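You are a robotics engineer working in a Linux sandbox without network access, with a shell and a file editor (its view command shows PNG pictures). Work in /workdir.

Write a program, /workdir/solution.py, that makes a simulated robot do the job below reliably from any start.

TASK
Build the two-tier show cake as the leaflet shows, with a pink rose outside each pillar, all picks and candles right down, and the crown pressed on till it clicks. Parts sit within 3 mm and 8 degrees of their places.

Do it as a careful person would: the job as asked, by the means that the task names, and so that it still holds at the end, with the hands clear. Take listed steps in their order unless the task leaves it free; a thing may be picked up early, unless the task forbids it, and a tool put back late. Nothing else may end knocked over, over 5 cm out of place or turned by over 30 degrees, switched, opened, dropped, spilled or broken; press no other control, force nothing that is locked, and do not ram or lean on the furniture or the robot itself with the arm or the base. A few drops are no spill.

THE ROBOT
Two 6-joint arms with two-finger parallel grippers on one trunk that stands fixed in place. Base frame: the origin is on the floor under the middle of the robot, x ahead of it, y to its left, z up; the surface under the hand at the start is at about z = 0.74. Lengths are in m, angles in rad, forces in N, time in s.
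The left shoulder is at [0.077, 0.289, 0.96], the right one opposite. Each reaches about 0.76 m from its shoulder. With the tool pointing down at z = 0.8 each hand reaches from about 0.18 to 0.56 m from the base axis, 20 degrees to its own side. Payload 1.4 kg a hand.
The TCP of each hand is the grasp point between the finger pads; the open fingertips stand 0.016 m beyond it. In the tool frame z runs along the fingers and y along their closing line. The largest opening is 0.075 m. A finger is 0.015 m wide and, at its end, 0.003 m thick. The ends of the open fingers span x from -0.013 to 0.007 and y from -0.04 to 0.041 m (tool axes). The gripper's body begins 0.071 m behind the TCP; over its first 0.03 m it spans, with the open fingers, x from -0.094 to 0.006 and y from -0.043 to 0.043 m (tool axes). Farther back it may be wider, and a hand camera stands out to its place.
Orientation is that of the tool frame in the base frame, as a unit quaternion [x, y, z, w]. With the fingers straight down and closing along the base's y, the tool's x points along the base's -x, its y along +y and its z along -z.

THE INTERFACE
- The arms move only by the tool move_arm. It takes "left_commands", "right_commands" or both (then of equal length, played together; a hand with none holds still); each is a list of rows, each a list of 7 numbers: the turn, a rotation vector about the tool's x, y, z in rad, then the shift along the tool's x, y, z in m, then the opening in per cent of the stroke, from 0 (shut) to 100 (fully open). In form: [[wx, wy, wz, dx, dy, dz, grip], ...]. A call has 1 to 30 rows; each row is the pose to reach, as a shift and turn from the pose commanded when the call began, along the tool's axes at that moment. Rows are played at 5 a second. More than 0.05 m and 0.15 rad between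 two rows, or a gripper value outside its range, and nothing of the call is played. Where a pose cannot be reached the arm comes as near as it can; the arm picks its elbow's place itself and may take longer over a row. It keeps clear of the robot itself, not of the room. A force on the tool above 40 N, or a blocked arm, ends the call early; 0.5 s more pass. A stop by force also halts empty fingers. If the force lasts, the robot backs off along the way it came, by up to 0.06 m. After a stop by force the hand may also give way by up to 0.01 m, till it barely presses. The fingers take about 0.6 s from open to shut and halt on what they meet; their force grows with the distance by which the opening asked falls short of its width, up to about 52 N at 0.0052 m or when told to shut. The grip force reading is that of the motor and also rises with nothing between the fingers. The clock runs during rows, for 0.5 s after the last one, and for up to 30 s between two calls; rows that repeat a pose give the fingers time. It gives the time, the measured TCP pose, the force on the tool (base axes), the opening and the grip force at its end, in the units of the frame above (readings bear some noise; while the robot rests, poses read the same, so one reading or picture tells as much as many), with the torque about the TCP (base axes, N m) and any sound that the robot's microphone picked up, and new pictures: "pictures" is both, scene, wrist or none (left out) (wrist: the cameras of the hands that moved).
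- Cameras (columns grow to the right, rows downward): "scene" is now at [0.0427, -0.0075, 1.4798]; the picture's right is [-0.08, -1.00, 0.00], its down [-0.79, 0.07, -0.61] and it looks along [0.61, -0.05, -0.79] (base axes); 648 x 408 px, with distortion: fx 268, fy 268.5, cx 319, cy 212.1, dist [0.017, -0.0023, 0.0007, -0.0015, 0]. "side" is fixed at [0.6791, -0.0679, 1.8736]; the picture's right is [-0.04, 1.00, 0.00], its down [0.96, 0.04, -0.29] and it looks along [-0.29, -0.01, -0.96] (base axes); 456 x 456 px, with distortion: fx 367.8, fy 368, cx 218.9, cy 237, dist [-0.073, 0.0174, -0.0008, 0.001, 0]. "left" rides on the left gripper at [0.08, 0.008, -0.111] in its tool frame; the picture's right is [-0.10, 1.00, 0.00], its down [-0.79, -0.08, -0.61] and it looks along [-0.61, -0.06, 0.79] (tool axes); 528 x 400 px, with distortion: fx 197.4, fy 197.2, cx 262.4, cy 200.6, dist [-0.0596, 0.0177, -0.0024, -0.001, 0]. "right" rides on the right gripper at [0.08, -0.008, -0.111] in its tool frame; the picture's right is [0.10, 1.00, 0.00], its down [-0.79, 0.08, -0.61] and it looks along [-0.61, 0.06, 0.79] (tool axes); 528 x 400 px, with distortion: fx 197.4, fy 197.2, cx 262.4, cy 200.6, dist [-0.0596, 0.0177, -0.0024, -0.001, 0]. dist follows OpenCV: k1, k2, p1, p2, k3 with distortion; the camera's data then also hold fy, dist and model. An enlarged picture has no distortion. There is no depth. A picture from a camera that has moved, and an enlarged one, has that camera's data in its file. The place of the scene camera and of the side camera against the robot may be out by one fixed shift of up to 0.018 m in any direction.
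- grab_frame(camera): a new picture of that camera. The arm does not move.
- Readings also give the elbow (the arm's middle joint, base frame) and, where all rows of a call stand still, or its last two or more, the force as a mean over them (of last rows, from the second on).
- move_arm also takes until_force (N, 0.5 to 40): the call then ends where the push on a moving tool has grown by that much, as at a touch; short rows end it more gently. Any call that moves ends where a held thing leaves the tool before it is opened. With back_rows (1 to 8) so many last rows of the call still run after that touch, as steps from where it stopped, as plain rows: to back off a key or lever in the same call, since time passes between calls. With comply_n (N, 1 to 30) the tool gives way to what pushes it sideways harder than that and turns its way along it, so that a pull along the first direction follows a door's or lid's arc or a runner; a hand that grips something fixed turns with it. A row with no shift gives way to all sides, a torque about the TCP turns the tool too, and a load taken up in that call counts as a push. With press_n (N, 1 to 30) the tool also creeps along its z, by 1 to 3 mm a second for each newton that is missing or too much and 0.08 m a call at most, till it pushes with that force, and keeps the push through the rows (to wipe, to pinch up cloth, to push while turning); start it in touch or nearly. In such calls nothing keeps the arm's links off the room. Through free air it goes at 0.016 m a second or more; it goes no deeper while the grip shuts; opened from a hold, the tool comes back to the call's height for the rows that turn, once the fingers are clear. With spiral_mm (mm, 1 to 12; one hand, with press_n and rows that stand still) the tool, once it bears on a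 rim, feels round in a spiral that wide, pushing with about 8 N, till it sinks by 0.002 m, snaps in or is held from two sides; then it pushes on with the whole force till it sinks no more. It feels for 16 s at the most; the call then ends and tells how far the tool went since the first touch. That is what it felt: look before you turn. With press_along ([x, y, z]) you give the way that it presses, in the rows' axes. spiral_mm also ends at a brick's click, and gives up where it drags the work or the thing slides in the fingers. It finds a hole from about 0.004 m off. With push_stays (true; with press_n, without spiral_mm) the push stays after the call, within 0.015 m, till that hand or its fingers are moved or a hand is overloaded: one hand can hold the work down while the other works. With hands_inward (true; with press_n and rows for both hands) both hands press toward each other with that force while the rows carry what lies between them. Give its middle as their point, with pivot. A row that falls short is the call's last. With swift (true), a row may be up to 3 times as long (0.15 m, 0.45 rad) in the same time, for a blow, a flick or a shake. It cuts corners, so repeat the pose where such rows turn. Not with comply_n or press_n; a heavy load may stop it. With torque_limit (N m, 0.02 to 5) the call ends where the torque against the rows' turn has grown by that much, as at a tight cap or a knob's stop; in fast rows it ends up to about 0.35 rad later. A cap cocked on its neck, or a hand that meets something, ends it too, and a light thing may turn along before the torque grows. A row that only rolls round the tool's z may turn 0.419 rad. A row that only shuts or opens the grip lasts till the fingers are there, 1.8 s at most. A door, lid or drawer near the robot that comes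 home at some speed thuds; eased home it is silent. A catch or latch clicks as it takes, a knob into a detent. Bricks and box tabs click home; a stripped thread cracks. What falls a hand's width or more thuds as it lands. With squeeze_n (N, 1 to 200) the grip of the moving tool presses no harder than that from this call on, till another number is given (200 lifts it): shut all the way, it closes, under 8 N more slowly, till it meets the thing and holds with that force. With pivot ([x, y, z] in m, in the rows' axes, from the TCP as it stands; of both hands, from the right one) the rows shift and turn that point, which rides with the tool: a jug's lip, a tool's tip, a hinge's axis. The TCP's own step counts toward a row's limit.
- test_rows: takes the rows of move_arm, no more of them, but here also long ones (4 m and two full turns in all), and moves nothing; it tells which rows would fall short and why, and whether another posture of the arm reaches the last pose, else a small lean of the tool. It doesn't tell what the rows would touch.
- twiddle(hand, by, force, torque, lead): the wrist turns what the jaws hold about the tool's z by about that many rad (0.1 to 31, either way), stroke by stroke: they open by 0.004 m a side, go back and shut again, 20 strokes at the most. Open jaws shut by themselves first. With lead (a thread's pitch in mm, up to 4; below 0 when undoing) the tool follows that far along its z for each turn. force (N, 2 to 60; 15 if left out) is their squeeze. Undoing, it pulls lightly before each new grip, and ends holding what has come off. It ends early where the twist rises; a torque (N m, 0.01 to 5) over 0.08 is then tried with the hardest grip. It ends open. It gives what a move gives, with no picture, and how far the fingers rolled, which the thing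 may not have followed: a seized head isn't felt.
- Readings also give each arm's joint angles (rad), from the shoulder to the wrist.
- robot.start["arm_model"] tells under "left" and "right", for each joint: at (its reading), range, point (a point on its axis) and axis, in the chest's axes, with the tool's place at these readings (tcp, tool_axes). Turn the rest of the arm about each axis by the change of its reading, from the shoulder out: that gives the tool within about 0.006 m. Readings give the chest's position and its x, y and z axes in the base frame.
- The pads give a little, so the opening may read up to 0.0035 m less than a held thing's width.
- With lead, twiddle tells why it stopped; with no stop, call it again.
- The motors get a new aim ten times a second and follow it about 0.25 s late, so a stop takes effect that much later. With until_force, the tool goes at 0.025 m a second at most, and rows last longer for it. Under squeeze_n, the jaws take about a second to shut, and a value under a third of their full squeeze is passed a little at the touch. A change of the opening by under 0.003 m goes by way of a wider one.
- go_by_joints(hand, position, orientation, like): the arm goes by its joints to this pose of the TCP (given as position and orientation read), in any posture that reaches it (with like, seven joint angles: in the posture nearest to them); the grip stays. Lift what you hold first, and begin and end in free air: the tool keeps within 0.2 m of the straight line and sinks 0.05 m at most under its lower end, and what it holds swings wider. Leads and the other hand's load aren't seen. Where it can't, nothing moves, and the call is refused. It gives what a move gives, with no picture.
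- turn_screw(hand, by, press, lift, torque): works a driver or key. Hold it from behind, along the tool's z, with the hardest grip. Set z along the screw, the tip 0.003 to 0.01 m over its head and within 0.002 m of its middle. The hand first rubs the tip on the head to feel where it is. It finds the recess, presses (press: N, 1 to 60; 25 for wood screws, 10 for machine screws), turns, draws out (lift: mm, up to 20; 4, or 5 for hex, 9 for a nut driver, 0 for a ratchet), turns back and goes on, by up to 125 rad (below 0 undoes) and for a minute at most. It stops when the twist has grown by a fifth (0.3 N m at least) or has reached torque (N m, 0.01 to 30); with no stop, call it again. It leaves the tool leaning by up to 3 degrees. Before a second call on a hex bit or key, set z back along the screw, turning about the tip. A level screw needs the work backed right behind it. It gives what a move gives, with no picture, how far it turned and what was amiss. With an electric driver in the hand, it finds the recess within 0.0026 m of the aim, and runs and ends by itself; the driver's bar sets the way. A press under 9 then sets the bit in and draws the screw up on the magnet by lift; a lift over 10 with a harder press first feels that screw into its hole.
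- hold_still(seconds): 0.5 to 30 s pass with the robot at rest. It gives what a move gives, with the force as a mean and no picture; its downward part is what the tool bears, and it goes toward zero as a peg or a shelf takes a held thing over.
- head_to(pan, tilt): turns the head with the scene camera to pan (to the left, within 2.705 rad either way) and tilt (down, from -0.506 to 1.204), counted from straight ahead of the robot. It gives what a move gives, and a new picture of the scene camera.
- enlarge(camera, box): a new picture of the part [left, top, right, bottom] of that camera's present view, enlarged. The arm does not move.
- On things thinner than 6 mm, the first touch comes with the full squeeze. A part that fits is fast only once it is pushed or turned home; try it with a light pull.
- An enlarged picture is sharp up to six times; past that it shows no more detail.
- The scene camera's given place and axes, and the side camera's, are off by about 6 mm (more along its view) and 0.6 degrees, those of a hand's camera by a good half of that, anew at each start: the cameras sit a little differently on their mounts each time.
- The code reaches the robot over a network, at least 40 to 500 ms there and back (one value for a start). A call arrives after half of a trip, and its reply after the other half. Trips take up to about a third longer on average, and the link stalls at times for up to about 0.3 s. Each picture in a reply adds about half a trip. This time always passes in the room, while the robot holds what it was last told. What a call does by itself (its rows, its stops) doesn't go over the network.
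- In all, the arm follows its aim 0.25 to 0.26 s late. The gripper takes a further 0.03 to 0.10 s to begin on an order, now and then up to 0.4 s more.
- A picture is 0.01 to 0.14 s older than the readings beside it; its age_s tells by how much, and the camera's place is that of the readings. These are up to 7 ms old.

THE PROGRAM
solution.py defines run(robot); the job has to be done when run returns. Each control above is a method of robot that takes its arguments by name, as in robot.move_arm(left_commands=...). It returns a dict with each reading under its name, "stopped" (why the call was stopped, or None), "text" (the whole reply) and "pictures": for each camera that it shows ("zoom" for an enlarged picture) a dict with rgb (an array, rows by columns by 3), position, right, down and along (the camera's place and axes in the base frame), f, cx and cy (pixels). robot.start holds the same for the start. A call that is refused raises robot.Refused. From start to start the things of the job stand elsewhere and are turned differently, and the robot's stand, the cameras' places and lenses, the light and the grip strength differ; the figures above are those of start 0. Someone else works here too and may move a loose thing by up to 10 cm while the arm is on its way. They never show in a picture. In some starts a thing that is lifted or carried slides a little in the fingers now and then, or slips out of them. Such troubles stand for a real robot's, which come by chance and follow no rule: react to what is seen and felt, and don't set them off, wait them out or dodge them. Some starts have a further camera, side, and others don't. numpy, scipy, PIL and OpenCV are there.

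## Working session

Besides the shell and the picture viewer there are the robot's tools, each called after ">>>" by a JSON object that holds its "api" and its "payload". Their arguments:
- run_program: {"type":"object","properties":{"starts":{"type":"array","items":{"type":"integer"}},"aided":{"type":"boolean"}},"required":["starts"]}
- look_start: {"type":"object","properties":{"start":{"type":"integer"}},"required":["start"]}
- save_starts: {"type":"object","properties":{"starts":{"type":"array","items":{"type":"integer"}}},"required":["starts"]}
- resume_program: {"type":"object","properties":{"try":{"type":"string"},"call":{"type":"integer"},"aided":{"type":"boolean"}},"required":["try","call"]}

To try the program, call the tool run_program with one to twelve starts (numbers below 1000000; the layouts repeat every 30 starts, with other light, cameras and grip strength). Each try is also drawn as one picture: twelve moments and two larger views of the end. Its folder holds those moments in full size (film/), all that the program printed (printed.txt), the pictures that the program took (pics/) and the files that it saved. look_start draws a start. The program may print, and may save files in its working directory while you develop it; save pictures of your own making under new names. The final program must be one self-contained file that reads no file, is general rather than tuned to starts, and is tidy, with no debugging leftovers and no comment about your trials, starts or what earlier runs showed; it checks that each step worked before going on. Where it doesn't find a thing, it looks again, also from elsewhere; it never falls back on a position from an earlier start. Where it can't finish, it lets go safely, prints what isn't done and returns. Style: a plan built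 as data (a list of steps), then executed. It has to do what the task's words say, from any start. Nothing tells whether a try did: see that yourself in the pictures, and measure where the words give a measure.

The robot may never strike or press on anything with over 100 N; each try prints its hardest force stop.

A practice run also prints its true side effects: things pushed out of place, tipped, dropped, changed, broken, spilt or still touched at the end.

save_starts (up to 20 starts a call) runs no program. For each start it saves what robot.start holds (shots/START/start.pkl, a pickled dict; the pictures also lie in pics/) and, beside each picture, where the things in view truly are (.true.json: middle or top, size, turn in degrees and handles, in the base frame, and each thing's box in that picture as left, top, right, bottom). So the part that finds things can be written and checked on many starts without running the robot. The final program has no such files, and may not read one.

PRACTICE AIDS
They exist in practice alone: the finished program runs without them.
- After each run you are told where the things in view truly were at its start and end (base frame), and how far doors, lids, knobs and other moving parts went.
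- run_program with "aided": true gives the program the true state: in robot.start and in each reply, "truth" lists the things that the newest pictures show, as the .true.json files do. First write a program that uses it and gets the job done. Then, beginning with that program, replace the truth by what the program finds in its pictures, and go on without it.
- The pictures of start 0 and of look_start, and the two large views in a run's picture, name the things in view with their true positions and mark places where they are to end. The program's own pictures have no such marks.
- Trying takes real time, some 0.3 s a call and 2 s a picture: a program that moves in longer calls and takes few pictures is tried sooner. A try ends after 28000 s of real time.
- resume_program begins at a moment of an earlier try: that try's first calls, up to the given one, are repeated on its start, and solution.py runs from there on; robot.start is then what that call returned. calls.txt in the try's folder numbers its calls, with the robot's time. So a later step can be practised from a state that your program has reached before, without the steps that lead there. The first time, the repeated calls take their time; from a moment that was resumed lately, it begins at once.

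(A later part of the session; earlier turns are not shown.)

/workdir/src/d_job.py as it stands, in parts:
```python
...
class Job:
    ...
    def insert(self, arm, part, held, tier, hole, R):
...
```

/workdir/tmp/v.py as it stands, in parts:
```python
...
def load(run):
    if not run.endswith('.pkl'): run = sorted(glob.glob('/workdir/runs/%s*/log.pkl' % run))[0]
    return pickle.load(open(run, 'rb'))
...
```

```bash
cd /workdir; cat src/d_job.py
```

```text
# ---------------------------------------------------------------- the job

RISE = 0.045        # a part is measured from this far above the place where it is taken
HOVER = 0.010       # gap under a pick's tip while it is lined up with its hole
PLAY = 0.016        # how much wider than a part the fingers open

# For calibration: back from the lower tier's middle, height over it, swing aside, the hand's turn, its lean in degrees.
POSTURES = ((0.12, 0.10, 0, 0, 10), (0.085, 0.055, 0, 0, 18), (0.085, 0.06, 0, 0.6, 22), (0.085, 0.06, 0, -0.6, 22),
            (0.0, 0.07, 0, 0, 45), (0.04, 0.13, 0, 0, 35), (0.22, 0.09, 0, 0, 30), (0.10, 0.11, 0.4, 0, 38),
            (0.22, 0.11, 0.4, 0, 25))


def clearance(points, columns):
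    """The least gap between points and upright columns (x, y, top, radius)."""
    if not len(columns):
        return 1.0
    beside = apart(points[:, None], columns[:, :3]) - columns[:, 3]
    return np.maximum(beside, points[:, None, 2] - columns[:, 2]).min()


def gripping(part, foot, R):
    """The tool's pose that takes a part standing at foot."""
    return Pose(foot + UP * part.hold - R @ GRIP, R)


def bearing(tool):
    """The direction, seen from above, in which a hand faces."""
    return heading(tool.R[:, 1]) - np.pi / 2


def upright(foot, tool):
    """The pose of a standing part, with its x axis pointing away from the hand."""
    return Pose(foot, spin(UP * bearing(tool)))


class Job:
    def __init__(self, robot):
        self.robot = robot
        self.arms = {hand: Arm(robot, hand) for hand in ("left", "right")}
        self.lower = Tier("lower tier", np.vstack([ring(0.042, 3), ring(0.085, 9)]), [0.0059] * 3 + [0.0044] * 9,
                          2 * np.pi / 3, 0.105, TABLE + 0.066)
        self.upper = Tier("upper tier", ring(0.04, 6), [0.0034] * 6, np.pi / 3, 0.058, POST.stored)
        self.stock = {part: [] for part in (PILLAR, PINK, YELLOW, CANDLE, CROWN)}
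        self.white, self.head_shift = np.ones(3), np.zeros(3)

    # ---- what stands where

    def columns(self, beside=None):
        """All that stands up, but for what stands at one place, as rows of x, y, top and radius."""
        things = [(foot, part) for part, feet in self.stock.items() for foot in feet]
        tiers = [tier for tier in (self.lower, self.upper) if tier.pose]
        things += [(tier.seat(hole, part), part) for tier in tiers for hole, part in tier.parts.items()]
        things += [(self.upper.pose.p, POST)] if self.upper.pose else []
        rows = [[*foot + UP * part.length, part.radius] for foot, part in things
                if beside is None or apart(foot, beside) > 0.015]
        return np.array(rows + [[*tier.pose.p, tier.radius] for tier in tiers]).reshape(-1, 4)

    def ceiling(self, start, end, below):
        """The height at which the tool passes from start to end with something reaching so far below it."""
        columns, way = self.columns(), np.linspace(start, end, 20)
        near = (apart(way[:, None], columns[:, :3]) - columns[:, 3]).min(0) < 0.11
        return np.max(columns[near, 2], initial=RACK_FLOOR + PILLAR.length) + below + 0.018

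    def fly(self, arm, pose, below=0.02):
        arm.travel(pose, self.ceiling(arm.goal.p, pose.p, below))

    def park(self, arm):
        rest = Pose(np.array([0.2, 0.43 * arm.side, 1.0]), facing(0, 0))
        if apart(arm.goal.p, rest.p) > 0.03:
            arm.travel(rest, max(1.0, self.ceiling(arm.goal.p, rest.p, 0.02)))

    # ---- looking

    def head_views(self, places):
        """Enlarged views of some places, a set for each way that the head is turned."""
        for pan, tilt in ((0.0, 1.0), (0.2, 0.9), (-0.2, 1.1)):
            head = View.of(self.robot.head_to(pan=pan, tilt=tilt)["pictures"]["scene"])
            boxes = [head.box(np.array([*place[:2], TABLE + 0.06]) + ring(0.21, 8), 0) for place in places]
            views = [View.of(self.robot.enlarge(camera="scene", box=box)["pictures"]["zoom"], self.white) for box in boxes]
            yield [replace(view, camera=view.camera + self.head_shift) for view in views]

    def find_tier(self, tier, places=()):
        """Finds a tier with the head's camera."""
        for views in self.head_views(places or [tier.pose.p]):
            for view in views:
                pose = locate_tier(view, tier)
                if pose:
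                    tier.pose = pose
                    return view
        raise Trouble("the %s is not to be seen" % tier.name)

    def survey(self):
        """Clears the head's view and finds the tiers."""
        for arm in self.arms.values():
            self.park(arm)
        view = self.find_tier(self.lower, [(0.5, y) for y in (0, 0.25, -0.25)])
        self.white = whiteness(view, self.lower)
        self.find_tier(self.upper, [(0.5, y) for y in (-0.3, 0, 0.3)])

    def sight_holes(self, arm):
        """Looks at the fingertips, and at the lower tier's holes from many postures. Returns the sightings."""
        tier, pose, sightings, tips = self.lower, self.lower.pose, [], False
        arm.opening = STROKE
        for back, up, aside, yaw, lean in POSTURES:
            place = pose.p - back * arm.outward(pose.p) + UP * up
            tool = Pose(place, facing(arm.azimuth(place) + yaw, np.radians(lean)))
            self.fly(arm, arm.above(tool.turned(spin(UP * aside * arm.side), arm.base), 0), 0.03)
            view = arm.look(pose @ ring(tier.radius, 12), pad=15 if sightings else 40)
            for found in match_pattern(view, tier)[:1]:
                turn = wrap(found.yaw - pose.yaw, tier.period)
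                found, seen = fit_holes(view, tier, Pose(found.p, spin(UP * turn) @ pose.R), [0.02] * 3 + [0.1] * 3)
                if len(seen) >= 6:
                    sightings.append((arm.q, view.camera.inverse() @ found))
                    if len(sightings) == 1:
                        arm.lens = replace(arm.lens, white=whiteness(view, tier, found))
            if not sightings:
                break
            tips = tips or (back < 0.1 and arm.find_fingertips())
            pose, misfit = arm.calibrate(sightings, tier.pose)
            if misfit.max() > 8:
                break
        self.park(arm)
        log("cal", hand=arm.hand, sightings=[(q, seen.p, seen.R) for q, seen in sightings], mount=(arm.mount.p, arm.mount.R), shift=arm.lens_shift)
        if sightings:
            print(arm.hand, "calibrated", len(sightings), tips, misfit.round(1), np.degrees(arm.flaws[:6]).round(2), (arm.flaws[6:10]*1e3).round(2), arm.lens_shift, pose.p, pose.yaw)
        return pose if tips and len(sightings) >= 7 and misfit.max() <= 8 else None

    def calibrate_arm(self, arm):
        """Calibrates an arm. Returns how its pose of the lower tier differs from the head's, as a shift and a turn."""
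        for _ in range(4):
            before, pose = self.lower.pose, self.sight_holes(arm)
            self.find_tier(self.lower)
            print("   head", self.lower.pose.p, self.lower.pose.yaw)
            if pose and apart(before.p, self.lower.pose.p) < 0.002:
                return pose.p - before.p, wrap(pose.yaw - before.yaw)
            arm.flaws = np.zeros_like(arm.flaws)
        raise Trouble("the %s arm cannot be calibrated" % arm.hand)

    def calibrate(self):
        """Calibrates both arms. Each learns only how far off the tier is; the two distances tell where it is."""
        tier, arms = self.lower, list(self.arms.values())
        shifts, turns = map(np.array, zip(*[self.calibrate_arm(arm) for arm in arms]))
        places = tier.pose.p + shifts
        place = least_squares(lambda p: [apart(p, arm.base) - apart(seen, arm.base) for arm, seen in zip(arms, places)],
                              tier.pose.p).x
        for k, arm in enumerate(arms):
            turn = wrap(arm.azimuth(place) - arm.azimuth(places[k]))
            arm.flaws[0] += turn * arm.chain.axes[0, 2]
            turns[k] += turn
        self.head_shift = flat(place - tier.pose.p)
        print("joined", place, self.head_shift, turns)
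        tier.pose = level(place, tier.level, tier.pose.yaw + turns.mean())
        self.upper.pose += self.head_shift

    def take_stock(self, view, parts):
        """Adds the parts that a view shows standing in a rack."""
        wood = view.colour("wood")
        for part in parts:
            for foot in spot_parts(view, part, part.stored):
                ground = view.sample(wood, foot + UP * part.pick + ring(part.radius + 0.008, 24)).mean()
                known = [place for feet in self.stock.values() for place in feet]
                if ground < 0.25 or min(apart(foot, place) for place in known + [foot + 1]) < 0.025:
                    continue
                guess = level(foot, foot[2], heading(foot - view.camera.p))
                fit = Fit(view, part, guess, [0.005, 0.004, 0.0005, 0.01, 0.01], part.pick)
                if fit.share > (0.3 if part is CROWN else 0.5):
                    self.stock[part].append(flat(fit.pose.p) + UP * part.stored)

    def look_down(self, arm, place, radius):
        """A view of a place from high above it."""
        spot = flat(place - 0.02 * arm.outward(place)) + UP * 0.95
        self.fly(arm, arm.above(Pose(spot, facing(arm.azimuth(spot), 0.1)), 0))
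        return arm.look(place + ring(radius, 8))

    def inspect_rack(self, hand, parts):
        """Finds the parts in a rack afresh: roughly with the head's camera, then with a hand's."""
        arm = self.arms[hand]
        self.park(arm)
        self.stock.update({part: [] for part in parts})
        for views in self.head_views([(0.44, 0.3 * arm.side)]):
            self.take_stock(views[0], parts)
            feet = [foot for part in parts for foot in self.stock[part]]
            if feet:
                break
        else:
            raise Trouble("the parts in the rack are not to be seen")
        print({p.name: len(self.stock[p]) for p in parts})
        self.stock.update({part: [] for part in parts})
        for shift in (0.0, 0.06):
            middle = np.mean(feet, 0) + UP * 0.04
            self.take_stock(self.look_down(arm, middle + shift * arm.outward(middle), 0.13), parts)
        print({p.name: len(self.stock[p]) for p in parts})

    def check_tier(self, arm, tier):
        """Confirms in a picture that a tier is where it was, and corrects its pose by the holes."""
        view = arm.look(tier.around())
        pose, seen = fit_holes(view, tier, tier.pose, [0.003, 0.003, 0.0003, 0.002, 0.002, 0.015])
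        print("   tier", seen, len(tier.empty), ((pose.p - tier.pose.p) * 1e3).round(1), round(evidence(view, tier, pose, seen), 2))
        if not seen:
            raise Trouble("the %s is not where it was" % tier.name)
        tier.pose = level(pose.p, tier.level, pose.yaw)

    # ---- planning

    def stances(self, arm, part, foot, lean, rise):
        """Costs and tool poses for working on a part at foot, the best first."""
        columns, shape, options = self.columns(beside=foot), arm.shape(part.width + PLAY), []
        target = foot + UP * part.pick
        for yaw in np.radians(np.arange(-60, 61, 10)):
            tool = gripping(part, foot, facing(arm.azimuth(foot) + yaw, lean))
            gap = clearance(tool @ shape, columns)
            sight = min(clearance(np.linspace(target, tool @ arm.eye().p + UP * lift, 30)[4:], columns[columns[:, 3] < 0.03])
                        for lift in (0, rise))
            if gap > 0.001:
                cost = (yaw / 0.7) ** 2 + (max(0, 0.009 - gap) / 0.003) ** 2 + min(max(0, 0.012 - sight) / 0.003, 5)
                options.append((cost, tool))
        for cost, tool in sorted(options, key=lambda option: option[0]):
            if arm.reaches(tool) and arm.reaches(tool + UP * rise):
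                yield cost, tool

    def plan(self, arm, part, source, seat):
        """Tool poses that take a part at source and hold it at its seat with the same lean."""
        rise, options = part.pick + HOVER + 0.012, []
        for lean in np.radians(np.arange(24, 53, 4)):
            ends = next(self.stances(arm, part, seat, lean, rise), None)
            starts = list(islice(self.stances(arm, part, source, lean, RISE), 8)) if ends else []
            options += [(cost + ends[0] + ((lean - 0.5) / 0.2) ** 2, tool, ends[1]) for cost, tool in starts]
        for cost, take, put in sorted(options, key=lambda option: option[0]):
            if arm.allows(take + UP * RISE, take):
                print("   plan", round(cost, 1), np.degrees([np.pi - take.tilt, wrap(heading(take.axis) - arm.azimuth(source)), wrap(heading(put.axis) - arm.azimuth(seat))]).round())
                return take, put
        raise Trouble("there is no way to reach the %s and its place" % part.name)

    # ---- handling

    def measure(self, arm, part, guess, spread, low, also=()):
        view = arm.look(np.vstack([guess @ part.hull(low), *also]), pad=12)
        return Fit(view, part, guess, spread, low)

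    def take(self, arm, part, foot, R, lift):
        """Takes a part that stands near foot and lifts it. Returns its pose in the tool's frame."""
        arm.opening = part.width + PLAY
        self.fly(arm, gripping(part, foot, R) + UP * RISE)
        fit = self.measure(arm, part, upright(foot, arm.tool), [0.005, 0.005, 0.0007, 0.005, 0.005], part.pick)
        print("   above", round(fit.share, 2), fit.pose.p, ((fit.pose.p - foot) * 1e3).round(1))
        if fit.share < 0.3:
            raise Trouble("the %s is not where it was" % part.name)
        for attempt in range(6):
            foot = fit.pose.p
            arm.steer(gripping(part, foot, R) + UP * (0 if attempt else 0.02), hop=attempt > 1)
            fit = self.measure(arm, part, upright(foot, arm.tool), [0.001, 0.002, 0.001, 0.005, 0.005], part.pick)
            error = (gripping(part, fit.pose.p, R).p - arm.tool.p) @ fit.pose.R
            print("   at", round(fit.share, 2), ((fit.pose.p - foot) @ fit.pose.R * 1e3).round(1), "z", round((fit.pose.p[2] - part.stored) * 1e3, 1), "err", (error * 1e3).round(1))
            if fit.share < 0.3:
                raise Trouble("the %s is not between the fingers" % part.name)
            if (np.abs(error) < np.array([0.002, 0.0008, 0.002]) + 0.0001 * attempt).all():
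                break
        arm.set_fingers(0, squeeze_n=part.squeeze)
        held = arm.tool.inverse() @ upright(fit.pose.p, arm.tool)
        print("   width", arm.width)
        self.check_grip(arm, part)
        arm.go(arm.goal + UP * lift, step=0.008)
        self.check_grip(arm, part)
        return Pose(held.p * [1, 0, 1], held.R)

    def check_grip(self, arm, part):
        if not part.width - 0.005 < arm.width < part.width + 0.003:
            raise Trouble("the %s is not in the fingers" % part.name)

    def in_hand(self, arm, part, held, low=0.0, also=()):
        """Measures a held part. It is taken to sit as it did, unless the picture shows that it has slid."""
        guess = arm.tool @ held
        fit = self.measure(arm, part, guess, [0.001, 0.0005, 0.0007, 0.012, 0.015], low, also)
        wide = Fit(fit.view, part, guess, [0.004, 0.0007, 0.004, 0.04, 0.12], low)
        d = guess.inverse() @ fit.pose
        print("   held", round(fit.share, 2), round(wide.share, 2), "moved", (d.p * 1e3).round(1), np.degrees(unspin(d.R)[:2]).round(1), end=" ")
        if wide.share > fit.share + 0.1:
            d = guess.inverse() @ wide.pose
            print("SLID", (d.p * 1e3).round(1), np.degrees(unspin(d.R)[:2]).round(1), end=" ")
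            fit, held = wide, arm.tool.inverse() @ wide.pose
        if fit.share < 0.3:
            raise Trouble("the %s is not to be seen in the fingers" % part.name)
        return fit, held

    def line_up(self, arm, part, held, find_mouth):
        """Brings the held part upright, with its foot just over a mouth. Returns the last measure and the mouth."""
        mouth = find_mouth(None)
        for attempt in range(6):
            fit, held = self.in_hand(arm, part, held, also=[mouth + ring(0.012, 8)])
            mouth = find_mouth(fit.view)
            error = mouth + UP * HOVER - fit.pose.p
            print("tilt", np.degrees(fit.pose.tilt).round(1), "err", (error @ fit.pose.R * 1e3).round(1))
            if apart(error, 0) < 0.0013 + 0.0002 * attempt and fit.pose.tilt < 0.06 + 0.01 * attempt:
                break
            target = arm.tool.turned(swing(fit.pose.axis, UP), fit.pose.p) + error
            if fit.pose.tilt < 0.05 or not arm.reaches(target + UP * 0.01):
                target = arm.tool + error
            arm.steer(target, hop=True)
        return held, arm.tool.inverse() @ fit.pose, mouth

    def bring(self, arm, part, held, mouth, R):
        """Carries a held part to high over a mouth, and returns the tool's pose for hovering there."""
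        hovering = Pose(mouth + UP * HOVER - R @ held.p, R)
        self.fly(arm, arm.above(hovering, hovering.p[2] + 0.025), part.hold)
        self.check_grip(arm, part)
        return hovering

    def insert(self, arm, part, held, tier, hole, R):
        def find_mouth(view):
            pose = fit_holes(view, tier, tier.pose, [0.003, 0.003, 0.0002, 0.001, 0.001, 0.01])[0] if view else tier.pose
            return pose @ tier.holes[hole]

        def depth():
            return tier.level - (arm.tool @ measured).p[2]

        self.bring(arm, part, held, find_mouth(None), R)
        self.check_tier(arm, tier)
        arm.steer(Pose(find_mouth(None) + UP * HOVER - R @ held.p, R))
        for _ in range(4):
            held, measured, mouth = self.line_up(arm, part, held, find_mouth)
            start = arm.goal
            arm.steer(arm.tool + (mouth - UP * 0.011 - (arm.tool @ measured).p), step=0.004)
            print("   depth", round(depth() * 1e3, 1), end="")
            if depth() < 0.006:
                arm.go(arm.goal + -UP * 0.005, step=0.003)
                print(" then", round(depth() * 1e3, 1), end="")
            if depth() > 0.005:
                arm.steer(arm.tool + -UP * (part.pick + 0.004 - depth()), step=0.005)
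                print(" full", round(depth() * 1e3, 1), "off", (((arm.tool @ measured).p - mouth) @ (arm.tool @ held).R * 1e3).round(1)[:2])
                if depth() > part.pick - 0.006:
                    break
            print("   BLOCKED")
            arm.go(arm.above(start, start.p[2] + 0.018), start, step=0.008)
        else:
            raise Trouble("the %s does not go into its hole" % part.name)
        arm.set_fingers(part.width + PLAY)
        tier.parts[hole] = part
        seat = mouth - UP * part.pick
        fit = self.measure(arm, part, upright(seat, arm.tool), [0.0007, 0.0015, 0.003, 0.02, 0.02], part.pick)
        print("   seated", round(fit.share, 2), ((fit.pose.p - seat) @ fit.pose.R * 1e3).round(1))
        arm.go(arm.above(arm.goal, arm.goal.p[2] + 0.04), step=0.012)

    def set_parts(self, hand, part, tier, holes):
        arm, tier = self.arms[hand], getattr(self, tier)
        for hole in sorted(set(holes) & set(tier.empty), key=lambda hole: -apart(tier.seat(hole, part), arm.base)):
            checkpoint(self)
            self.stock[part].sort(key=lambda foot: apart(foot, arm.base))
            foot = self.stock[part][-1]
            print(part.name, hole, foot, "t", self.robot.now, self.robot.n)
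            take, put = self.plan(arm, part, foot, tier.seat(hole, part))
            held = self.take(arm, part, foot, take.R, part.pick + 0.02)
            self.stock[part].pop()
            self.insert(arm, part, held, tier, hole, put.R)

    # ---- the upper tier

    def tier_in_hand(self, arm, held):
        view = arm.look((arm.tool @ held) @ ring(0.05, 12), pad=15)
        pose, seen = fit_holes(view, self.upper, arm.tool @ held, [0.005] * 3 + [0.1] * 3)
        d = (arm.tool @ held).inverse() @ pose
        print("   tier in hand", seen, (d.p * 1e3).round(1), np.degrees(unspin(d.R)).round(1), "z", pose.p[2].round(4), "tilt", np.degrees(pose.tilt).round(1))
        if len(seen) < 4:
            raise Trouble("the upper tier is not to be seen in the fingers")
        return arm.tool.inverse() @ pose

    def find_pegs(self, arm, held):
        """Shows the held tier's underside to the other hand. Returns a pose of it whose x axis lies along a peg."""
        other = self.arms["left"]
        spot = flat(self.lower.pose.p) + [-0.05, -0.15, 0.96]
        eye = spot + [-0.1, 0.42, -PLATE.length - 0.008]
        easy = (arm.tool @ held).yaw + arm.azimuth(spot) - bearing(arm.tool)
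        pose = level(spot, spot[2], easy + wrap(heading(spot - eye) - easy, np.pi / 3))
        self.fly(arm, pose @ held.inverse(), POST.hold + PLATE.length + 0.025)
        arm.steer(pose @ held.inverse())
        R = facing(heading(spot - eye) + 0.55, np.radians(42))
        other.opening = 0.004
        self.fly(other, Pose(eye - R @ other.eye().p, R))
        held = self.tier_in_hand(arm, held)
        plate = arm.tool @ held @ Pose(-UP * PLATE.length)
        fit = self.measure(other, PLATE, plate, [0.004, 0.004, 0.004, 0.015, 0.015], -1.0)
        gold = cv2.GaussianBlur(fit.view.colour("gold").astype(np.float32), (0, 0), 0.001 * fit.scale)
        seen = fit.view.sample(gold, fit.pose @ (PEGS - UP * PEG * 0.6))
        print("   pegs", round(fit.share, 2), ((fit.pose.p - plate.p) * 1e3).round(1), seen.round(2))
        self.park(other)
        lead = seen[0::2].sum() - seen[1::2].sum()
        if abs(lead) < 1:
            raise Trouble("the pegs of the upper tier are not to be seen")
        return held, heading(PEGS[0 if lead > 0 else 1])

    def find_pillars(self, arm):
        tier, holes = self.lower, [0, 1, 2]
        seats = np.array([tier.seat(hole, PILLAR) for hole in holes])
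        view = arm.look(np.vstack([seat + PILLAR.hull(PILLAR.pick) for seat in seats]))
        axes = spin(UP * heading(tier.pose.p - view.camera.p))
        fits = [Fit(view, PILLAR, Pose(seat, axes), [0.003, 0.003, 0.002, 0.005, 0.005], PILLAR.pick) for seat in seats]
        print("   pillars", [round(fit.share, 2) for fit in fits], [((fit.pose.p - seat) @ axes * 1e3).round(1) for fit, seat in zip(fits, seats)])
        good = [k for k in holes if fits[k].share > 0.45]
        if len(good) < 2:
            raise Trouble("the pillars are not where they were")
        marks = np.array([[0, 0, PILLAR.pick], [0, 0, PILLAR.length]])

        def placed(x):
            return Pose(tier.pose.p + x[:3], spin(UP * x[3]) @ tier.pose.R)

        def misses(x):
            gaps = [view.project(placed(x) @ (tier.holes[k] - UP * PILLAR.pick + marks)) - view.project(fits[k].pose @ marks)
                    for k in good]
            return np.r_[np.ravel(gaps) / (0.0003 * fits[0].scale), x / [0.005, 0.005, 0.002, 0.05]]

        x = least_squares(misses, np.zeros(4), x_scale=0.001).x
        print("   lower", (x * 1e3).round(1))
        return placed(x)

    def set_tier(self):
        arm, upper, lower = self.arms["right"], self.upper, self.lower
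        self.park(self.arms["left"])
        print("upper tier", "t", self.robot.now, self.robot.n)
        height = PILLAR.length - PILLAR.pick + PLATE.length
        seat = lower.pose.p + UP * height
        for lean in np.radians(np.arange(32, 53, 4)):
            if all(arm.reaches(gripping(POST, seat, facing(arm.azimuth(seat) + yaw, lean - 0.06)) + UP * 0.04)
                   for yaw in (-0.55, 0.55)):
                break
        upper.pose = locate_tier(self.look_down(arm, upper.pose.p, 0.12), upper)
        post = upper.pose.p
        yaw = arm.azimuth(post) + wrap(arm.azimuth(seat) - lower.pose.yaw + upper.pose.yaw - arm.azimuth(post), np.pi / 3)
        print("   lean", np.degrees(lean), "yaw", np.degrees(yaw - arm.azimuth(post)))
        held = self.take(arm, POST, post, facing(yaw, lean), 0.05)
        held = Pose(held.p, held.R @ spin(UP * (upper.pose.yaw - yaw)))
        upper.pose = None
        held, peg = self.find_pegs(arm, self.tier_in_hand(arm, held))
        held = self.tier_in_hand(arm, held)
        pegged = held @ Pose(np.zeros(3), spin(UP * peg))
        seats = [level(seat, seat[2], lower.pose.yaw + k * lower.period) for k in range(3)]
        k = min(range(3), key=lambda k: abs(wrap(bearing(seats[k] @ pegged.inverse()) - arm.azimuth(seat))))
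        onto = Pose(UP * height, spin(UP * (k * lower.period - peg)))
        tool = lower.pose @ onto @ held.inverse()
        print("   put yaw", np.degrees(wrap(bearing(tool) - arm.azimuth(seat))))
        aside = min((flat(tool.R[:, 1]) * way * 0.135 for way in (-1, 1)), key=lambda shift: apart(tool.p + shift, arm.base))
        self.fly(arm, arm.above(tool + aside, tool.p[2] + 0.055), POST.hold + PLATE.length + 0.025)
        pose = self.find_pillars(arm) @ onto
        arm.go(arm.above(pose @ held.inverse(), tool.p[2] + 0.055), step=0.012)
        for attempt in range(4):
            arm.steer(pose @ held.inverse() + UP * (PEG + HOVER), hop=attempt > 0)
            held = self.tier_in_hand(arm, held)
            error = pose.inverse() @ arm.tool @ held
            print("   hover", (error.p * 1e3).round(1), np.degrees(unspin(error.R)).round(1))
            if apart(error.p, 0) < 0.0012 and np.linalg.norm(unspin(error.R)) < 0.02:
                break
        arm.steer(pose @ held.inverse() + -UP * 0.004, step=0.003)
        for _ in range(2):
            held = self.tier_in_hand(arm, held)
            error = pose.inverse() @ arm.tool @ held
            print("   down", (error.p * 1e3).round(1), np.degrees(unspin(error.R)).round(1))
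            arm.go(arm.goal + -UP * 0.006, step=0.003)
        arm.set_fingers(POST.width + PLAY)
        upper.level = lower.level + height
        held = self.tier_in_hand(arm, arm.tool.inverse() @ pose)
        upper.pose = level((arm.tool @ held).p, upper.level, (arm.tool @ held).yaw)
        print("   rests", ((arm.tool @ held).p - pose.p) * 1e3)
        arm.go(arm.above(arm.goal, arm.goal.p[2] + 0.06), step=0.012)

    # ---- the crown

    def set_crown(self):
        arm, tier = self.arms["right"], self.upper
        print("crown", "t", self.robot.now, self.robot.n)
        foot, top = self.stock[CROWN][-1], tier.pose.p + UP * POST.length
        take, put = self.plan(arm, CROWN, foot, top)
        held = self.take(arm, CROWN, foot, take.R, 0.03)
        self.stock[CROWN].pop()

        def find_mouth(view):
            if view:
                fit = Fit(view, POST, upright(tier.pose.p, arm.tool), [0.002, 0.003, 0.0007, 0.005, 0.005], 0.0)
                print("post", round(fit.share, 2), ((fit.pose.p - tier.pose.p) @ fit.pose.R * 1e3).round(1), end=" ")
                return fit.pose @ (UP * POST.length)
            return tier.pose.p + UP * POST.length

        arm.steer(self.bring(arm, CROWN, held, top, put.R))
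        held, measured, mouth = self.line_up(arm, CROWN, held, find_mouth)
        print("STATE", self.robot.n)
        arm.steer(arm.tool + (mouth - UP * 0.009 - (arm.tool @ measured).p), step=0.003)
        for _ in range(8):
            arm.look(np.vstack([tier.pose.p + ring(0.04, 8), mouth + UP * 0.04]))
            print("   crown", (((arm.tool @ measured).p - mouth) @ (arm.tool @ measured).R * 1e3).round(1), "goal", ((arm.goal.p - arm.tool.p) * 1e3).round(1), self.robot.last["right_ft_force"])
            if "click" in arm.heard:
                break
            arm.go(arm.goal + -UP * 0.008, step=0.004)
        arm.go(arm.tool, step=0.008)
        arm.set_fingers(CROWN.width + PLAY)
        arm.look(np.vstack([tier.pose.p + ring(0.04, 8), mouth + UP * 0.04]))
        arm.go(arm.above(arm.goal, arm.goal.p[2] + 0.05), step=0.012)
        self.park(arm)


PLAN = [
    ("look over the table", Job.survey, ()),
    ("calibrate the arms", Job.calibrate, ()),
    ("find the roses", Job.inspect_rack, ("left", (PINK, YELLOW, PILLAR))),
    ("pillars", Job.set_parts, ("left", PILLAR, "lower", (0, 1, 2))),
    ("pink roses", Job.set_parts, ("left", PINK, "lower", (3, 6, 9))),
    ("yellow roses", Job.set_parts, ("left", YELLOW, "lower", (4, 5, 7, 8, 10, 11))),
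    ("find the candles", Job.inspect_rack, ("right", (CANDLE, CROWN))),
    ("upper tier", Job.set_tier, ()),
    ("candles", Job.set_parts, ("right", CANDLE, "upper", range(6))),
    ("crown", Job.set_crown, ()),
]


def run(robot):
    job = Job(robot)
    for done, (name, step, arguments) in enumerate(PLAN):
        step(job, *arguments)
```

```bash
cd /workdir; cat src/z_hook.py; cat tmp/v.py; ls tmp dev; cat runs/017_start13/printed.txt | head -150
```

```text
# ======== development hook (not part of the final program)
import pickle as _pk, traceback as _tb, sys as _sys, time as _time, base64 as _b64, zlib as _z
np.set_printoptions(precision=4, suppress=True, linewidth=200)
_LOG = []; _STATE = None; _STEP = [0]; _SKIP = ()
class _Robot:
    def __init__(s, r): s.r = r; s.start = r.start; s.Refused = r.Refused; s.now = 0; s.n = 0; s.truth = None; s.last = r.start
    def __getattr__(s, k):
        f = getattr(s.r, k)
        def g(**kw):
            r = f(**kw); s.n += 1; s.now = r.get('time', s.now) or s.now; s.truth = r.get('truth', s.truth)
            extra = [l for l in r['text'].split('\n') if not l.startswith(('left_', 'right_', 'chest', 'head', 'time', 'left joints', 'right joints'))]
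            if k in ('move_arm', 'hold_still', 'go_by_joints'):
                s.last = r
                _LOG.append(dict(tag='move', n=s.n, kw=kw, r={a: b for a, b in r.items() if a != 'pictures'}))
                if extra or r['stopped']: print('   !!', s.n, s.now, r['stopped'], extra)
            if k == 'test_rows' and 'fall short' in r['text']: print('   test', r['text'][:110].replace('\n', ' '))
            if k == 'enlarge' and kw['camera'] == 'scene':
                _LOG.append(dict(tag='scene', n=s.n, view=_pack(View.of(r['pictures']['zoom'])), truth=r.get('truth')))
            return r
        return g
def _pack(v): return dict(png=cv2.imencode('.jpg', v.rgb, [cv2.IMWRITE_JPEG_QUALITY, 95, cv2.IMWRITE_JPEG_SAMPLING_FACTOR, cv2.IMWRITE_JPEG_SAMPLING_FACTOR_444])[1], f=v.f, c=v.centre, p=v.camera.p, R=v.camera.R, white=v.white)
_look = Arm.look
def _look2(s, *a, **k):
    v = _look(s, *a, **k); f = _sys._getframe(1)
    while f.f_code.co_name in ('measure', 'in_hand'): f = f.f_back
    _LOG.append(dict(tag=f.f_code.co_name, n=s.robot.n, hand=s.hand, view=_pack(v), tool=(s.tool.p, s.tool.R), q=s.q, aim=s.aim, width=s.width, truth=s.robot.truth, fits=[]))
    return v
Arm.look = _look2
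_fit = Fit.__init__
def _fit2(s, view, part, guess, spread, low=-1.0):
    _fit(s, view, part, guess, spread, low)
    for e in _LOG[::-1]:
        if 'view' in e and np.array_equal(e['view']['c'], view.centre):
            e.setdefault('fits', []).append(dict(part=part.name, guess=(guess.p, guess.R), spread=spread, low=low, pose=(s.pose.p, s.pose.R), share=s.share)); e['view']['white'] = view.white; break
Fit.__init__ = _fit2
def _flat(o):
    if isinstance(o, Part): return ('@part', o.name)
    if isinstance(o, _Robot): return ('@robot',)
    if isinstance(o, View): o = replace(o, rgb=np.zeros(o.rgb.shape, np.uint8))
    if isinstance(o, (Job, Arm, Tier, Chain, Pose, View)): return ('@obj', type(o).__name__, {k: _flat(v) for k, v in vars(o).items() if k != 'heard'})
    if isinstance(o, dict): return ('@dict', [(_flat(k), _flat(v)) for k, v in o.items()])
    if isinstance(o, list): return [_flat(v) for v in o]
    return o
def _unflat(o, r):
    if isinstance(o, list): return [_unflat(v, r) for v in o]
    if not (isinstance(o, tuple) and o and isinstance(o[0], str)): return o
    if o[0] == '@part': return {p.name: p for p in globals().values() if isinstance(p, Part)}[o[1]]
    if o[0] == '@robot': return r
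    if o[0] == '@dict': return {_unflat(k, r): _unflat(v, r) for k, v in o[1]}
    x = object.__new__(globals()[o[1]]); x.__dict__.update({k: _unflat(v, r) for k, v in o[2].items()})
    if o[1] == 'Arm': x.heard = ''
    return x
def log(tag, **k): _LOG.append(dict(tag=tag, **k))
def checkpoint(job):
    _LOG.append(dict(tag='state', n=job.robot.n, step=_STEP[0], state=_z.compress(_pk.dumps(_flat(job)))))
_run = run
def run(robot):
    global PLAN, Job
    r = _Robot(robot); t0 = _time.process_time()
    def wrapped(k, f):
        def g(job, *a):
            _STEP[0] = k; checkpoint(job); print('==', PLAN0[k][0], r.n, r.now); return f(job, *a)
        return g
    PLAN0 = list(PLAN); first = 0
    if _STATE:
        first, r.n, blob = _STATE
        job = _unflat(_pk.loads(_z.decompress(_b64.b64decode(blob))), r)
        Job.__init__ = lambda s, robot: s.__dict__.update(job.__dict__)
    PLAN = [(n, wrapped(k, f), a) for k, (n, f, a) in enumerate(PLAN0) if k >= first and n not in _SKIP]
    try: _run(r)
    except Exception: print(_tb.format_exc()[-1500:])
    finally:
        _pk.dump(_LOG, open('log.pkl', 'wb')); print('cpu', round(_time.process_time() - t0))

"""usage: v.py run pattern cols size [from to]  -> tmp/a.png"""
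import sys, pickle, re, glob, numpy as np, cv2
sys.path.insert(0, '/workdir')
from PIL import Image, ImageDraw
import final as F
np.set_printoptions(precision=4, suppress=True, linewidth=200)
PARTS = {p.name: p for p in vars(F).values() if isinstance(p, F.Part)}
def load(run):
    if not run.endswith('.pkl'): run = sorted(glob.glob('/workdir/runs/%s*/log.pkl' % run))[0]
    return pickle.load(open(run, 'rb'))
def view(e):
    v = e['view']
    return F.View(cv2.imdecode(v['png'], 1), v['f'], v['c'], F.Pose(v['p'], v['R']), v['white'])
def draw(v, part, pose, low, img, col, k=1.0):
    o = F.Outline(v, part, pose, low)
    for x, y in (v.project(pose @ o.points) + .5) * k:
        if 0 <= x < img.shape[1] and 0 <= y < img.shape[0]: img[int(y), int(x)] = col
def tile(e, size, marks=True, gain=True):
    v = view(e); k = size / max(v.rgb.shape[:2])
    img = cv2.resize(v.rgb, None, fx=k, fy=k, interpolation=cv2.INTER_AREA if k < 1 else cv2.INTER_CUBIC)
    if gain: img = np.clip(img * (235 / np.percentile(img, 99.5)), 0, 255).astype(np.uint8)
    lab = ''
    for f in e.get('fits', []) if marks else []:
        if f['part'] in PARTS:
            draw(v, PARTS[f['part']], F.Pose(*f['guess']), f['low'], img, (0, 120, 255), k)
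            draw(v, PARTS[f['part']], F.Pose(*f['pose']), f['low'], img, (0, 255, 0), k)
        lab += ' %.2f' % f['share']
    if e['tag'] != 'scene': img = img[::-1, ::-1].copy()
    return lab, img
def sheet(items, cols, out='/workdir/tmp/a.png'):
    ims = []
    for lab, a in items:
        i = Image.fromarray(a); d = ImageDraw.Draw(i); d.rectangle((0, 0, 6 * len(lab) + 3, 12), fill=0); d.text((2, 1), lab, fill=(255, 255, 0)); ims.append(i)
    rows = [ims[k:k + cols] for k in range(0, len(ims), cols)]
    W = Image.new('RGB', (max(sum(i.width + 2 for i in r) for r in rows), sum(max(i.height for i in r) + 2 for r in rows)))
    y = 0
    for r in rows:
        x = 0
        for i in r: W.paste(i, (x, y)); x += i.width + 2
        y += max(i.height for i in r) + 2
    W.save(out)
if __name__ == '__main__':
    a = [x for x in sys.argv if not x.startswith('--')]
    L = load(a[1]); es = [e for e in L if 'view' in e and (re.search(a[2], e['tag']) or str(e['n']) in a[2].split(','))]
    if len(a) > 5: es = es[int(a[5]):int(a[6]) if len(a) > 6 else None]
    items = []
    for e in es:
        lab, img = tile(e, int(a[4]), '--raw' not in sys.argv)
        items.append(('%d %s%s' % (e['n'], e['tag'], lab), img))
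    sheet(items, int(a[3])); print(len(items))
dev:
base.py
core.py
e1.py
e2.py
e3.py
e4.py
e5.py
e6.py
e7.py
e8.py
e9.py

tmp:
a.png
b.png
c.py
fit.py
fit2.py
fitter.py
geo.py
j.pkl
j.py
j2.py
j3.py
j4.py
k.py
kin.py
mont.py
pnp.py
rect.py
scenes0.png
scenes1.png
scenes2.png
show.py
sides.png
skip.py
t1.py
t2.py
tab.py
tt.py
v.py
== look over the table 0 0
== calibrate the arms 10 9.4
left calibrated 9 True [1.  0.9 0.9 1.4 1.9 0.9 2.  1.9 2.1] [ 0.86 -1.25 -0.42 -1.76  1.23  1.07] [1.47 1.42 2.88 0.22] [ 0.0017 -0.0025 -0.0009] [0.5176 0.006  0.806 ] 0.06160627257119991
   head [0.5005 0.0047 0.806 ] 0.07237396850360686
right calibrated 9 True [1.2 1.3 1.9 1.1 2.6 1.6 3.4 3.2 3.5] [ 0.07 -1.58  0.63  0.15  1.87  4.41] [1.79 0.86 2.68 0.23] [-0.0025  0.0002  0.0007] [0.5114 0.0115 0.806 ] 0.06161256694651336
   head [0.5005 0.0047 0.806 ] 0.07237396850360686
joined [0.5164 0.0041 0.806 ] [ 0.0158 -0.0006  0.    ] [-0.0147 -0.027 ]
== find the roses 54 89.7
{'pink rose': 3, 'yellow rose': 6, 'pillar': 3}
{'pink rose': 3, 'yellow rose': 6, 'pillar': 3}
== pillars 60 101.6
pillar 0 [0.5429 0.2153 0.748 ] t 101.6 60
   plan 0.3 [ 32. -20.   0.]
   above 0.9 [0.5461 0.2122 0.747 ] [ 3.2 -3.1 -1. ]
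   at 0.91 [ 0.5 -0.2 -0.4] z -1.4 err [ -1.5  -0.6 -26. ]
   at 0.79 [-0.1  0.8  0.1] z -1.4 err [0.6 1.3 0.2]
   at 0.79 [-0.2  0.1 -0. ] z -1.4 err [-1.7  0.5 -1.7]
   width 0.0207
   tier [0, 2, 3, 4, 9, 10, 11] 12 [-0.2 -0.5 -0.3] 1.0
   held 0.59 0.6 moved [0.8 0.3 0.4] [ 0.9 -0.4] tilt 1.6 err [-1.  -1.9 -2.5]
   held 0.56 0.58 moved [0.7 0.3 0.4] [ 0.9 -0.4] tilt 1.4 err [-1.1 -0.9  0.9]
   depth 10.5 full 28.3 off [ 0.9 -0.2]
   seated 0.75 [ 0.7 -0.2 -0.1]
pillar 2 [0.5456 0.3314 0.748 ] t 135.7 82
   plan 0.5 [24. 20.  0.]
   above 0.81 [0.5465 0.3343 0.7468] [ 1.   3.  -1.2]
   at 0.78 [ 0.6 -0.1 -0.6] z -1.7 err [  0.7   0.2 -20.3]
   at 0.82 [ 0.  -0.5 -0.1] z -1.9 err [-0.3 -0.5 -0.7]
   width 0.0206
   tier [1, 2, 4, 5, 8, 9, 11] 11 [-0.3 -0.2  0. ] 0.78
   held 0.52 0.53 moved [ 0.1 -1.   0.3] [-0.3  0. ] tilt 0.5 err [ 2.3 -0.5  7.8]
   held 0.51 0.52 moved [ 0.3 -1.   0.2] [-0.3 -0.1] tilt 0.1 err [-1.8  0.  -2.7]
   held 0.47 0.47 moved [ 0.4 -1.2  0.1] [-0.6 -0. ] tilt 0.4 err [-0.5  0.3 -0.3]
   depth 10.9 full 26.8 off [ 0.2 -0.4]
   seated 0.74 [-0.5  0.3  0. ]
pillar 1 [0.5443 0.273  0.748 ] t 171.6 104
   plan 0.4 [ 24. -20.   0.]
   above 0.88 [0.5466 0.273  0.7466] [ 2.4 -0.  -1.4]
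   at 0.9 [ 0.2 -0.1 -0.2] z -1.7 err [  0.3  -0.4 -22.1]
   at 0.84 [ 0.2 -0.  -0.3] z -2.0 err [-0.3 -0.  -0. ]
   width 0.0205
   tier [1, 3, 4, 5, 6, 7, 8, 9] 10 [-0.3  0.6 -0.2] 0.8
   held 0.54 0.55 moved [0.5 1.1 0.3] [ 1.3 -0.1] tilt 1.8 err [-0.4 -0.7 -1.5]
   depth 12.0 full 28.6 off [ 1.2 -0.1]
   seated 0.77 [ 0.7 -0.8  0. ]
== find the candles 122 200.2
{'candle': 6, 'crown': 1}
{'candle': 6, 'crown': 1}
== upper tier 128 210.0
upper tier t 216.2 129
   lean 36.0 yaw -8.885551494602565
   above 0.65 [ 0.5196 -0.361   0.8032] [-3.1  3.5  1.2]
   at 0.62 [-0.7  0.7 -0.3] z 0.9 err [  0.9   0.6 -18.4]
   at 0.65 [0.  0.2 0. ] z 0.9 err [-0.6  0.5 -0.4]
   width 0.0154
   tier in hand [0, 1, 2, 3, 4, 5] [ 0.8 -4.8 -2. ] [ 0.2  0.5 -0.1] z 0.8343 tilt 3.2
   tier in hand [0, 1, 2, 3, 4, 5] [ 0.2 -0.1 -0.1] [-0.  -0.2 -0. ] z 0.9578 tilt 0.6
   pegs 0.77 [ 1.9 -9.4  1.2] [1.   0.   0.95 0.   0.98 0.  ]
   tier in hand [0, 1, 2, 3, 4, 5] [0.1 0.  0. ] [ 0.  -0.1  0. ] z 0.9578 tilt 0.6
   put yaw -29.928689523489993
   pillars [np.float64(0.68), np.float64(0.68), np.float64(0.71)] [array([-0.1, -3.4, -0.6]), array([ 0.5, -3.4, -0.5]), array([-0.2, -2.4, -0.5])]
   lower [  2.5  -1.6  -0.8 -16. ]
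   tier in hand [0, 1, 2, 3, 4, 5] [ 0.  0. -0.] [ 0.  -0.1 -0. ] z 0.9084 tilt 1.1
   hover [-1.3  2.  11.1] [ 0.8  0.7 -0.5]
   tier in hand [0, 1, 2, 3, 4, 5] [ 0.  0. -0.] [-0. -0.  0.] z 0.9157 tilt 0.2
   hover [ 0.6 -0.1 18.4] [-0.2  0.  -0.2]
   tier in hand [0, 1, 2, 3, 4, 5] [ 0. -0. -0.] [-0. -0.  0.] z 0.8999 tilt 0.7
   down [-0.1 -0.5  2.7] [-0.6 -0.4  0. ]
   tier in hand [0, 1, 2, 3, 4, 5] [-0.  0.  0.] [0. 0. 0.] z 0.8995 tilt 1.0
   down [ 0.3 -0.9  2.2] [-0.8 -0.5 -0.1]
   tier in hand [0, 1, 2, 3, 4, 5] [ 0.6 -0.9  1.3] [ 0.1 -0.2  0.2] z 0.8985 tilt 0.2
   rests [0.8875 0.6219 1.3163]
== candles 162 269.9
candle 5 [ 0.4362 -0.2663  0.748 ] t 269.9 162
   plan 5.3 [40.  0. 10.]
   above 0.69 [ 0.4375 -0.2649  0.7492] [1.3 1.4 1.2]
   at 0.75 [-0.6  1.4  1.8] z 3.0 err [ -0.1   1.6 -18.6]
   at 0.73 [-0.9  0.   0.8] z 3.8 err [-1.8 -0.5  0.6]
   width 0.0102
   tier [0, 1, 4] 6 [-1.7  3.6 -0. ] 0.75
   held 0.4 0.46 moved [-0.6  1.2 -0.3] [0.6 0.3] tilt 0.8 err [1.1 0.1 5.7]
   depth 11.7 full 15.3 off [-0.4  0.3]
   seated 0.47 [ 0.8 -1.   0.4]
candle 0 [ 0.4234 -0.3084  0.748 ] t 302.6 180
   plan 2.8 [ 40.  10. -30.]
   above 0.68 [ 0.4235 -0.3068  0.7493] [0.  1.6 1.3]
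   at 0.73 [-0.4  1.4  1.6] z 2.9 err [  0.4   1.6 -17.5]
   at 0.71 [-0.7 -0.1  0.8] z 3.7 err [-2.2  0.3 -0.6]
   at 0.72 [-0.6 -0.4  0.2] z 3.8 err [ 0.7 -1.1  0.7]
   at 0.72 [-0.4 -0.7  0.1] z 3.9 err [-1.5 -0.7  0. ]
   width 0.0109
   tier [0, 1, 2, 3, 4] 5 [ 1.2 -4.4  1.1] 1.0
   held 0.49 0.56 moved [0.5 0.8 0.2] [-0.2  0. ] tilt 0.1 err [ 0.9 -3.1  4.4]
   held 0.5 0.59 moved [0.4 0.9 0.2] [-0.1  0.1] tilt 0.6 err [2.1 1.1 3.6]
   held 0.52 0.56 moved [-0.1  0.7  0.4] [-0.2  0.4] tilt 0.7 err [-1.6  0.5 -2.2]
   depth -4.1 then -3.5   BLOCKED
   held 0.49 0.57 moved [0.1 0.8 0.2] [-0.2  0.2] tilt 0.7 err [ 0.2  2.1 -0.5]
   held 0.5 0.58 moved [0.1 0.8 0.3] [-0.2  0.2] tilt 0.8 err [-0.6  1.7 -0.3]
   held 0.51 0.62 moved [0.3 0.9 0.2] [-0.2  0.2] SLID [ 7.3  1.4 -2.1] [ 0.3 -7.2] tilt 6.6 err [-7.3  0.9  5. ]
   held 0.55 0.55 moved [ 0.1 -0.1 -0. ] [-0.1 -0. ] tilt 6.8 err [-0.7  0.2 -1.3]
   held 0.55 0.56 moved [ 0.  -0.1  0. ] [-0.1  0. ] tilt 6.8 err [ 0.4 -1.1 -0.9]
   held 0.54 0.54 moved [0. 0. 0.] [0.  0.1] tilt 6.6 err [ 0.9 -1.   2.5]
   depth 10.4 full 20.6 off [-1.5 -0.5]
   seated 0.52 [-1.5 -0.2  3. ]
candle 4 [ 0.4109 -0.3507  0.748 ] t 372.1 222
   plan 1.7 [36. 20. 20.]
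   above 0.68 [ 0.4095 -0.3484  0.7493] [-1.4  2.3  1.3]
   at 0.73 [-0.1  1.   2. ] z 3.2 err [  0.1   1.9 -18.3]
   at 0.73 [-0.9 -1.1  0.1] z 3.4 err [-0.8 -1.2  1. ]
   at 0.74 [-0.3  0.   0.6] z 4.0 err [-0.6 -1.5  0.5]
   at 0.75 [-0.4 -0.6 -0. ] z 4.0 err [-0.6 -0.   0.1]
   width 0.0109
   tier [1, 2, 3, 4] 4 [-1.4  4.7 -0.7] 1.0
   held 0.5 0.6 moved [ 0.6  1.  -0.1] [0. 0.] tilt 0.5 err [-0.3 -0.8  4.7]
   depth -2.5 then -2.2   BLOCKED
   held 0.53 0.6 moved [ 0.8  1.1 -0.2] [0.2 0. ] tilt 0.9 err [-0.  -1.2  6.3]
   depth 7.5 full 15.0 off [-0.5  0.6]
   seated 0.64 [-1.5  0.7 -0.2]
candle 1 [ 0.3904 -0.2523  0.748 ] t 417.8 249
   plan 0.0 [28.  0.  0.]
   above 0.61 [ 0.3897 -0.2504  0.7485] [-0.6  1.9  0.5]
   at 0.72 [0.7 0.4 2.7] z 3.2 err [  0.6   1.  -17.5]
   at 0.75 [-0.8  0.9  0.6] z 3.8 err [-1.2  1.   0.6]
   at 0.75 [-0.4  0.4  0.3] z 4.1 err [-0.1  0.8  0.3]
   width 0.0108
   tier [1, 2, 3] 3 [ 0.6 -1.3  0.1] 0.8
   held 0.46 0.58 moved [ 0.6  1.2 -0. ] [ 0.4 -0. ] SLID [ 5.8  1.6 -3.2] [ 0.6 -3.3] tilt 2.8 err [-6.  -0.9  9.3]
   held 0.57 0.58 moved [ 0.3  0.  -0.1] [ 0.  -0.1] tilt 2.7 err [ 1.9 -2.2  0.4]
   held 0.58 0.58 moved [ 0.1 -0.1 -0.1] [-0.1 -0. ] tilt 2.4 err [ 0.1 -0.4  1.5]
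   depth 11.0 full 16.9 off [ 1.1 -0.1]
   seated 0.63 [-0.6 -0.1  1.1]
candle 3 [ 0.3776 -0.2945  0.748 ] t 459.8 274
   plan 0.0 [28.  0.  0.]
   above 0.68 [ 0.3775 -0.2926  0.7489] [-0.2  1.9  0.9]
   at 0.73 [-0.2  1.   1.9] z 2.8 err [ -0.7   2.1 -17.3]
   at 0.77 [-0.7  0.6  0.6] z 3.4 err [-1.   1.2  0.1]
   at 0.76 [-0.5 -0.3  0.5] z 3.8 err [ 0.2 -1.7  0.6]
   at 0.77 [-0.1 -0.7  0.2] z 4.0 err [-0.5 -1.4 -0.2]
   at 0.77 [-0.2 -0.7  0.1] z 4.1 err [ 0.  -0.8  1.3]
   width 0.0105
   tier [2, 3] 2 [-0.3 -0.3 -0.6] 1.0
   held 0.51 0.59 moved [ 0.1  1.  -0.3] [0.1 0.2] tilt 0.9 err [ 1.  -0.6  7.6]
   depth 8.6 full 15.2 off [-1.3  0.1]
   seated 0.65 [-0.3  0.1  2. ]
candle 2 [ 0.3649 -0.3366  0.748 ] t 501.2 299
   plan 0.0 [28.  0.  0.]
   above 0.64 [ 0.3627 -0.3349  0.7484] [-2.2  1.7  0.4]
   at 0.72 [0.6 1.  2.6] z 2.9 err [ -0.1   1.4 -17.6]
   at 0.72 [-0.5 -0.2  0.8] z 3.7 err [-0.7  0.3  1. ]
   width 0.0106
```

```bash
cd /workdir; python3 - <<'E'
import sys; sys.path.insert(0,'tmp')
from v import *
L=load('017_start13')
es=[e for e in L if 'view' in e and e['n']>162]
print([(e['n'],e['tag']) for e in es])
E
python3 tmp/v.py 017_start13 'line_up' 4 480 8 16 --raw
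```

```text
[(165, 'take'), (167, 'take'), (169, 'take'), (173, 'check_tier'), (175, 'line_up'), (179, 'insert'), (184, 'take'), (186, 'take'), (188, 'take'), (190, 'take'), (192, 'take'), (196, 'check_tier'), (198, 'line_up'), (200, 'line_up'), (202, 'line_up'), (206, 'line_up'), (208, 'line_up'), (210, 'line_up'), (212, 'line_up'), (214, 'line_up'), (216, 'line_up'), (221, 'insert'), (226, 'take'), (228, 'take'), (230, 'take'), (232, 'take'), (234, 'take'), (238, 'check_tier'), (240, 'line_up'), (244, 'line_up'), (248, 'insert'), (253, 'take'), (255, 'take'), (257, 'take'), (259, 'take'), (263, 'check_tier'), (265, 'line_up'), (267, 'line_up'), (269, 'line_up'), (273, 'insert'), (278, 'take'), (280, 'take'), (282, 'take'), (284, 'take'), (286, 'take'), (288, 'take'), (292, 'check_tier'), (294, 'line_up'), (298, 'insert'), (303, 'take'), (305, 'take'), (307, 'take'), (311, 'check_tier'), (313, 'line_up'), (317, 'line_up'), (321, 'line_up'), (325, 'insert'), (330, 'take'), (332, 'take'), (334, 'take')]
8
```

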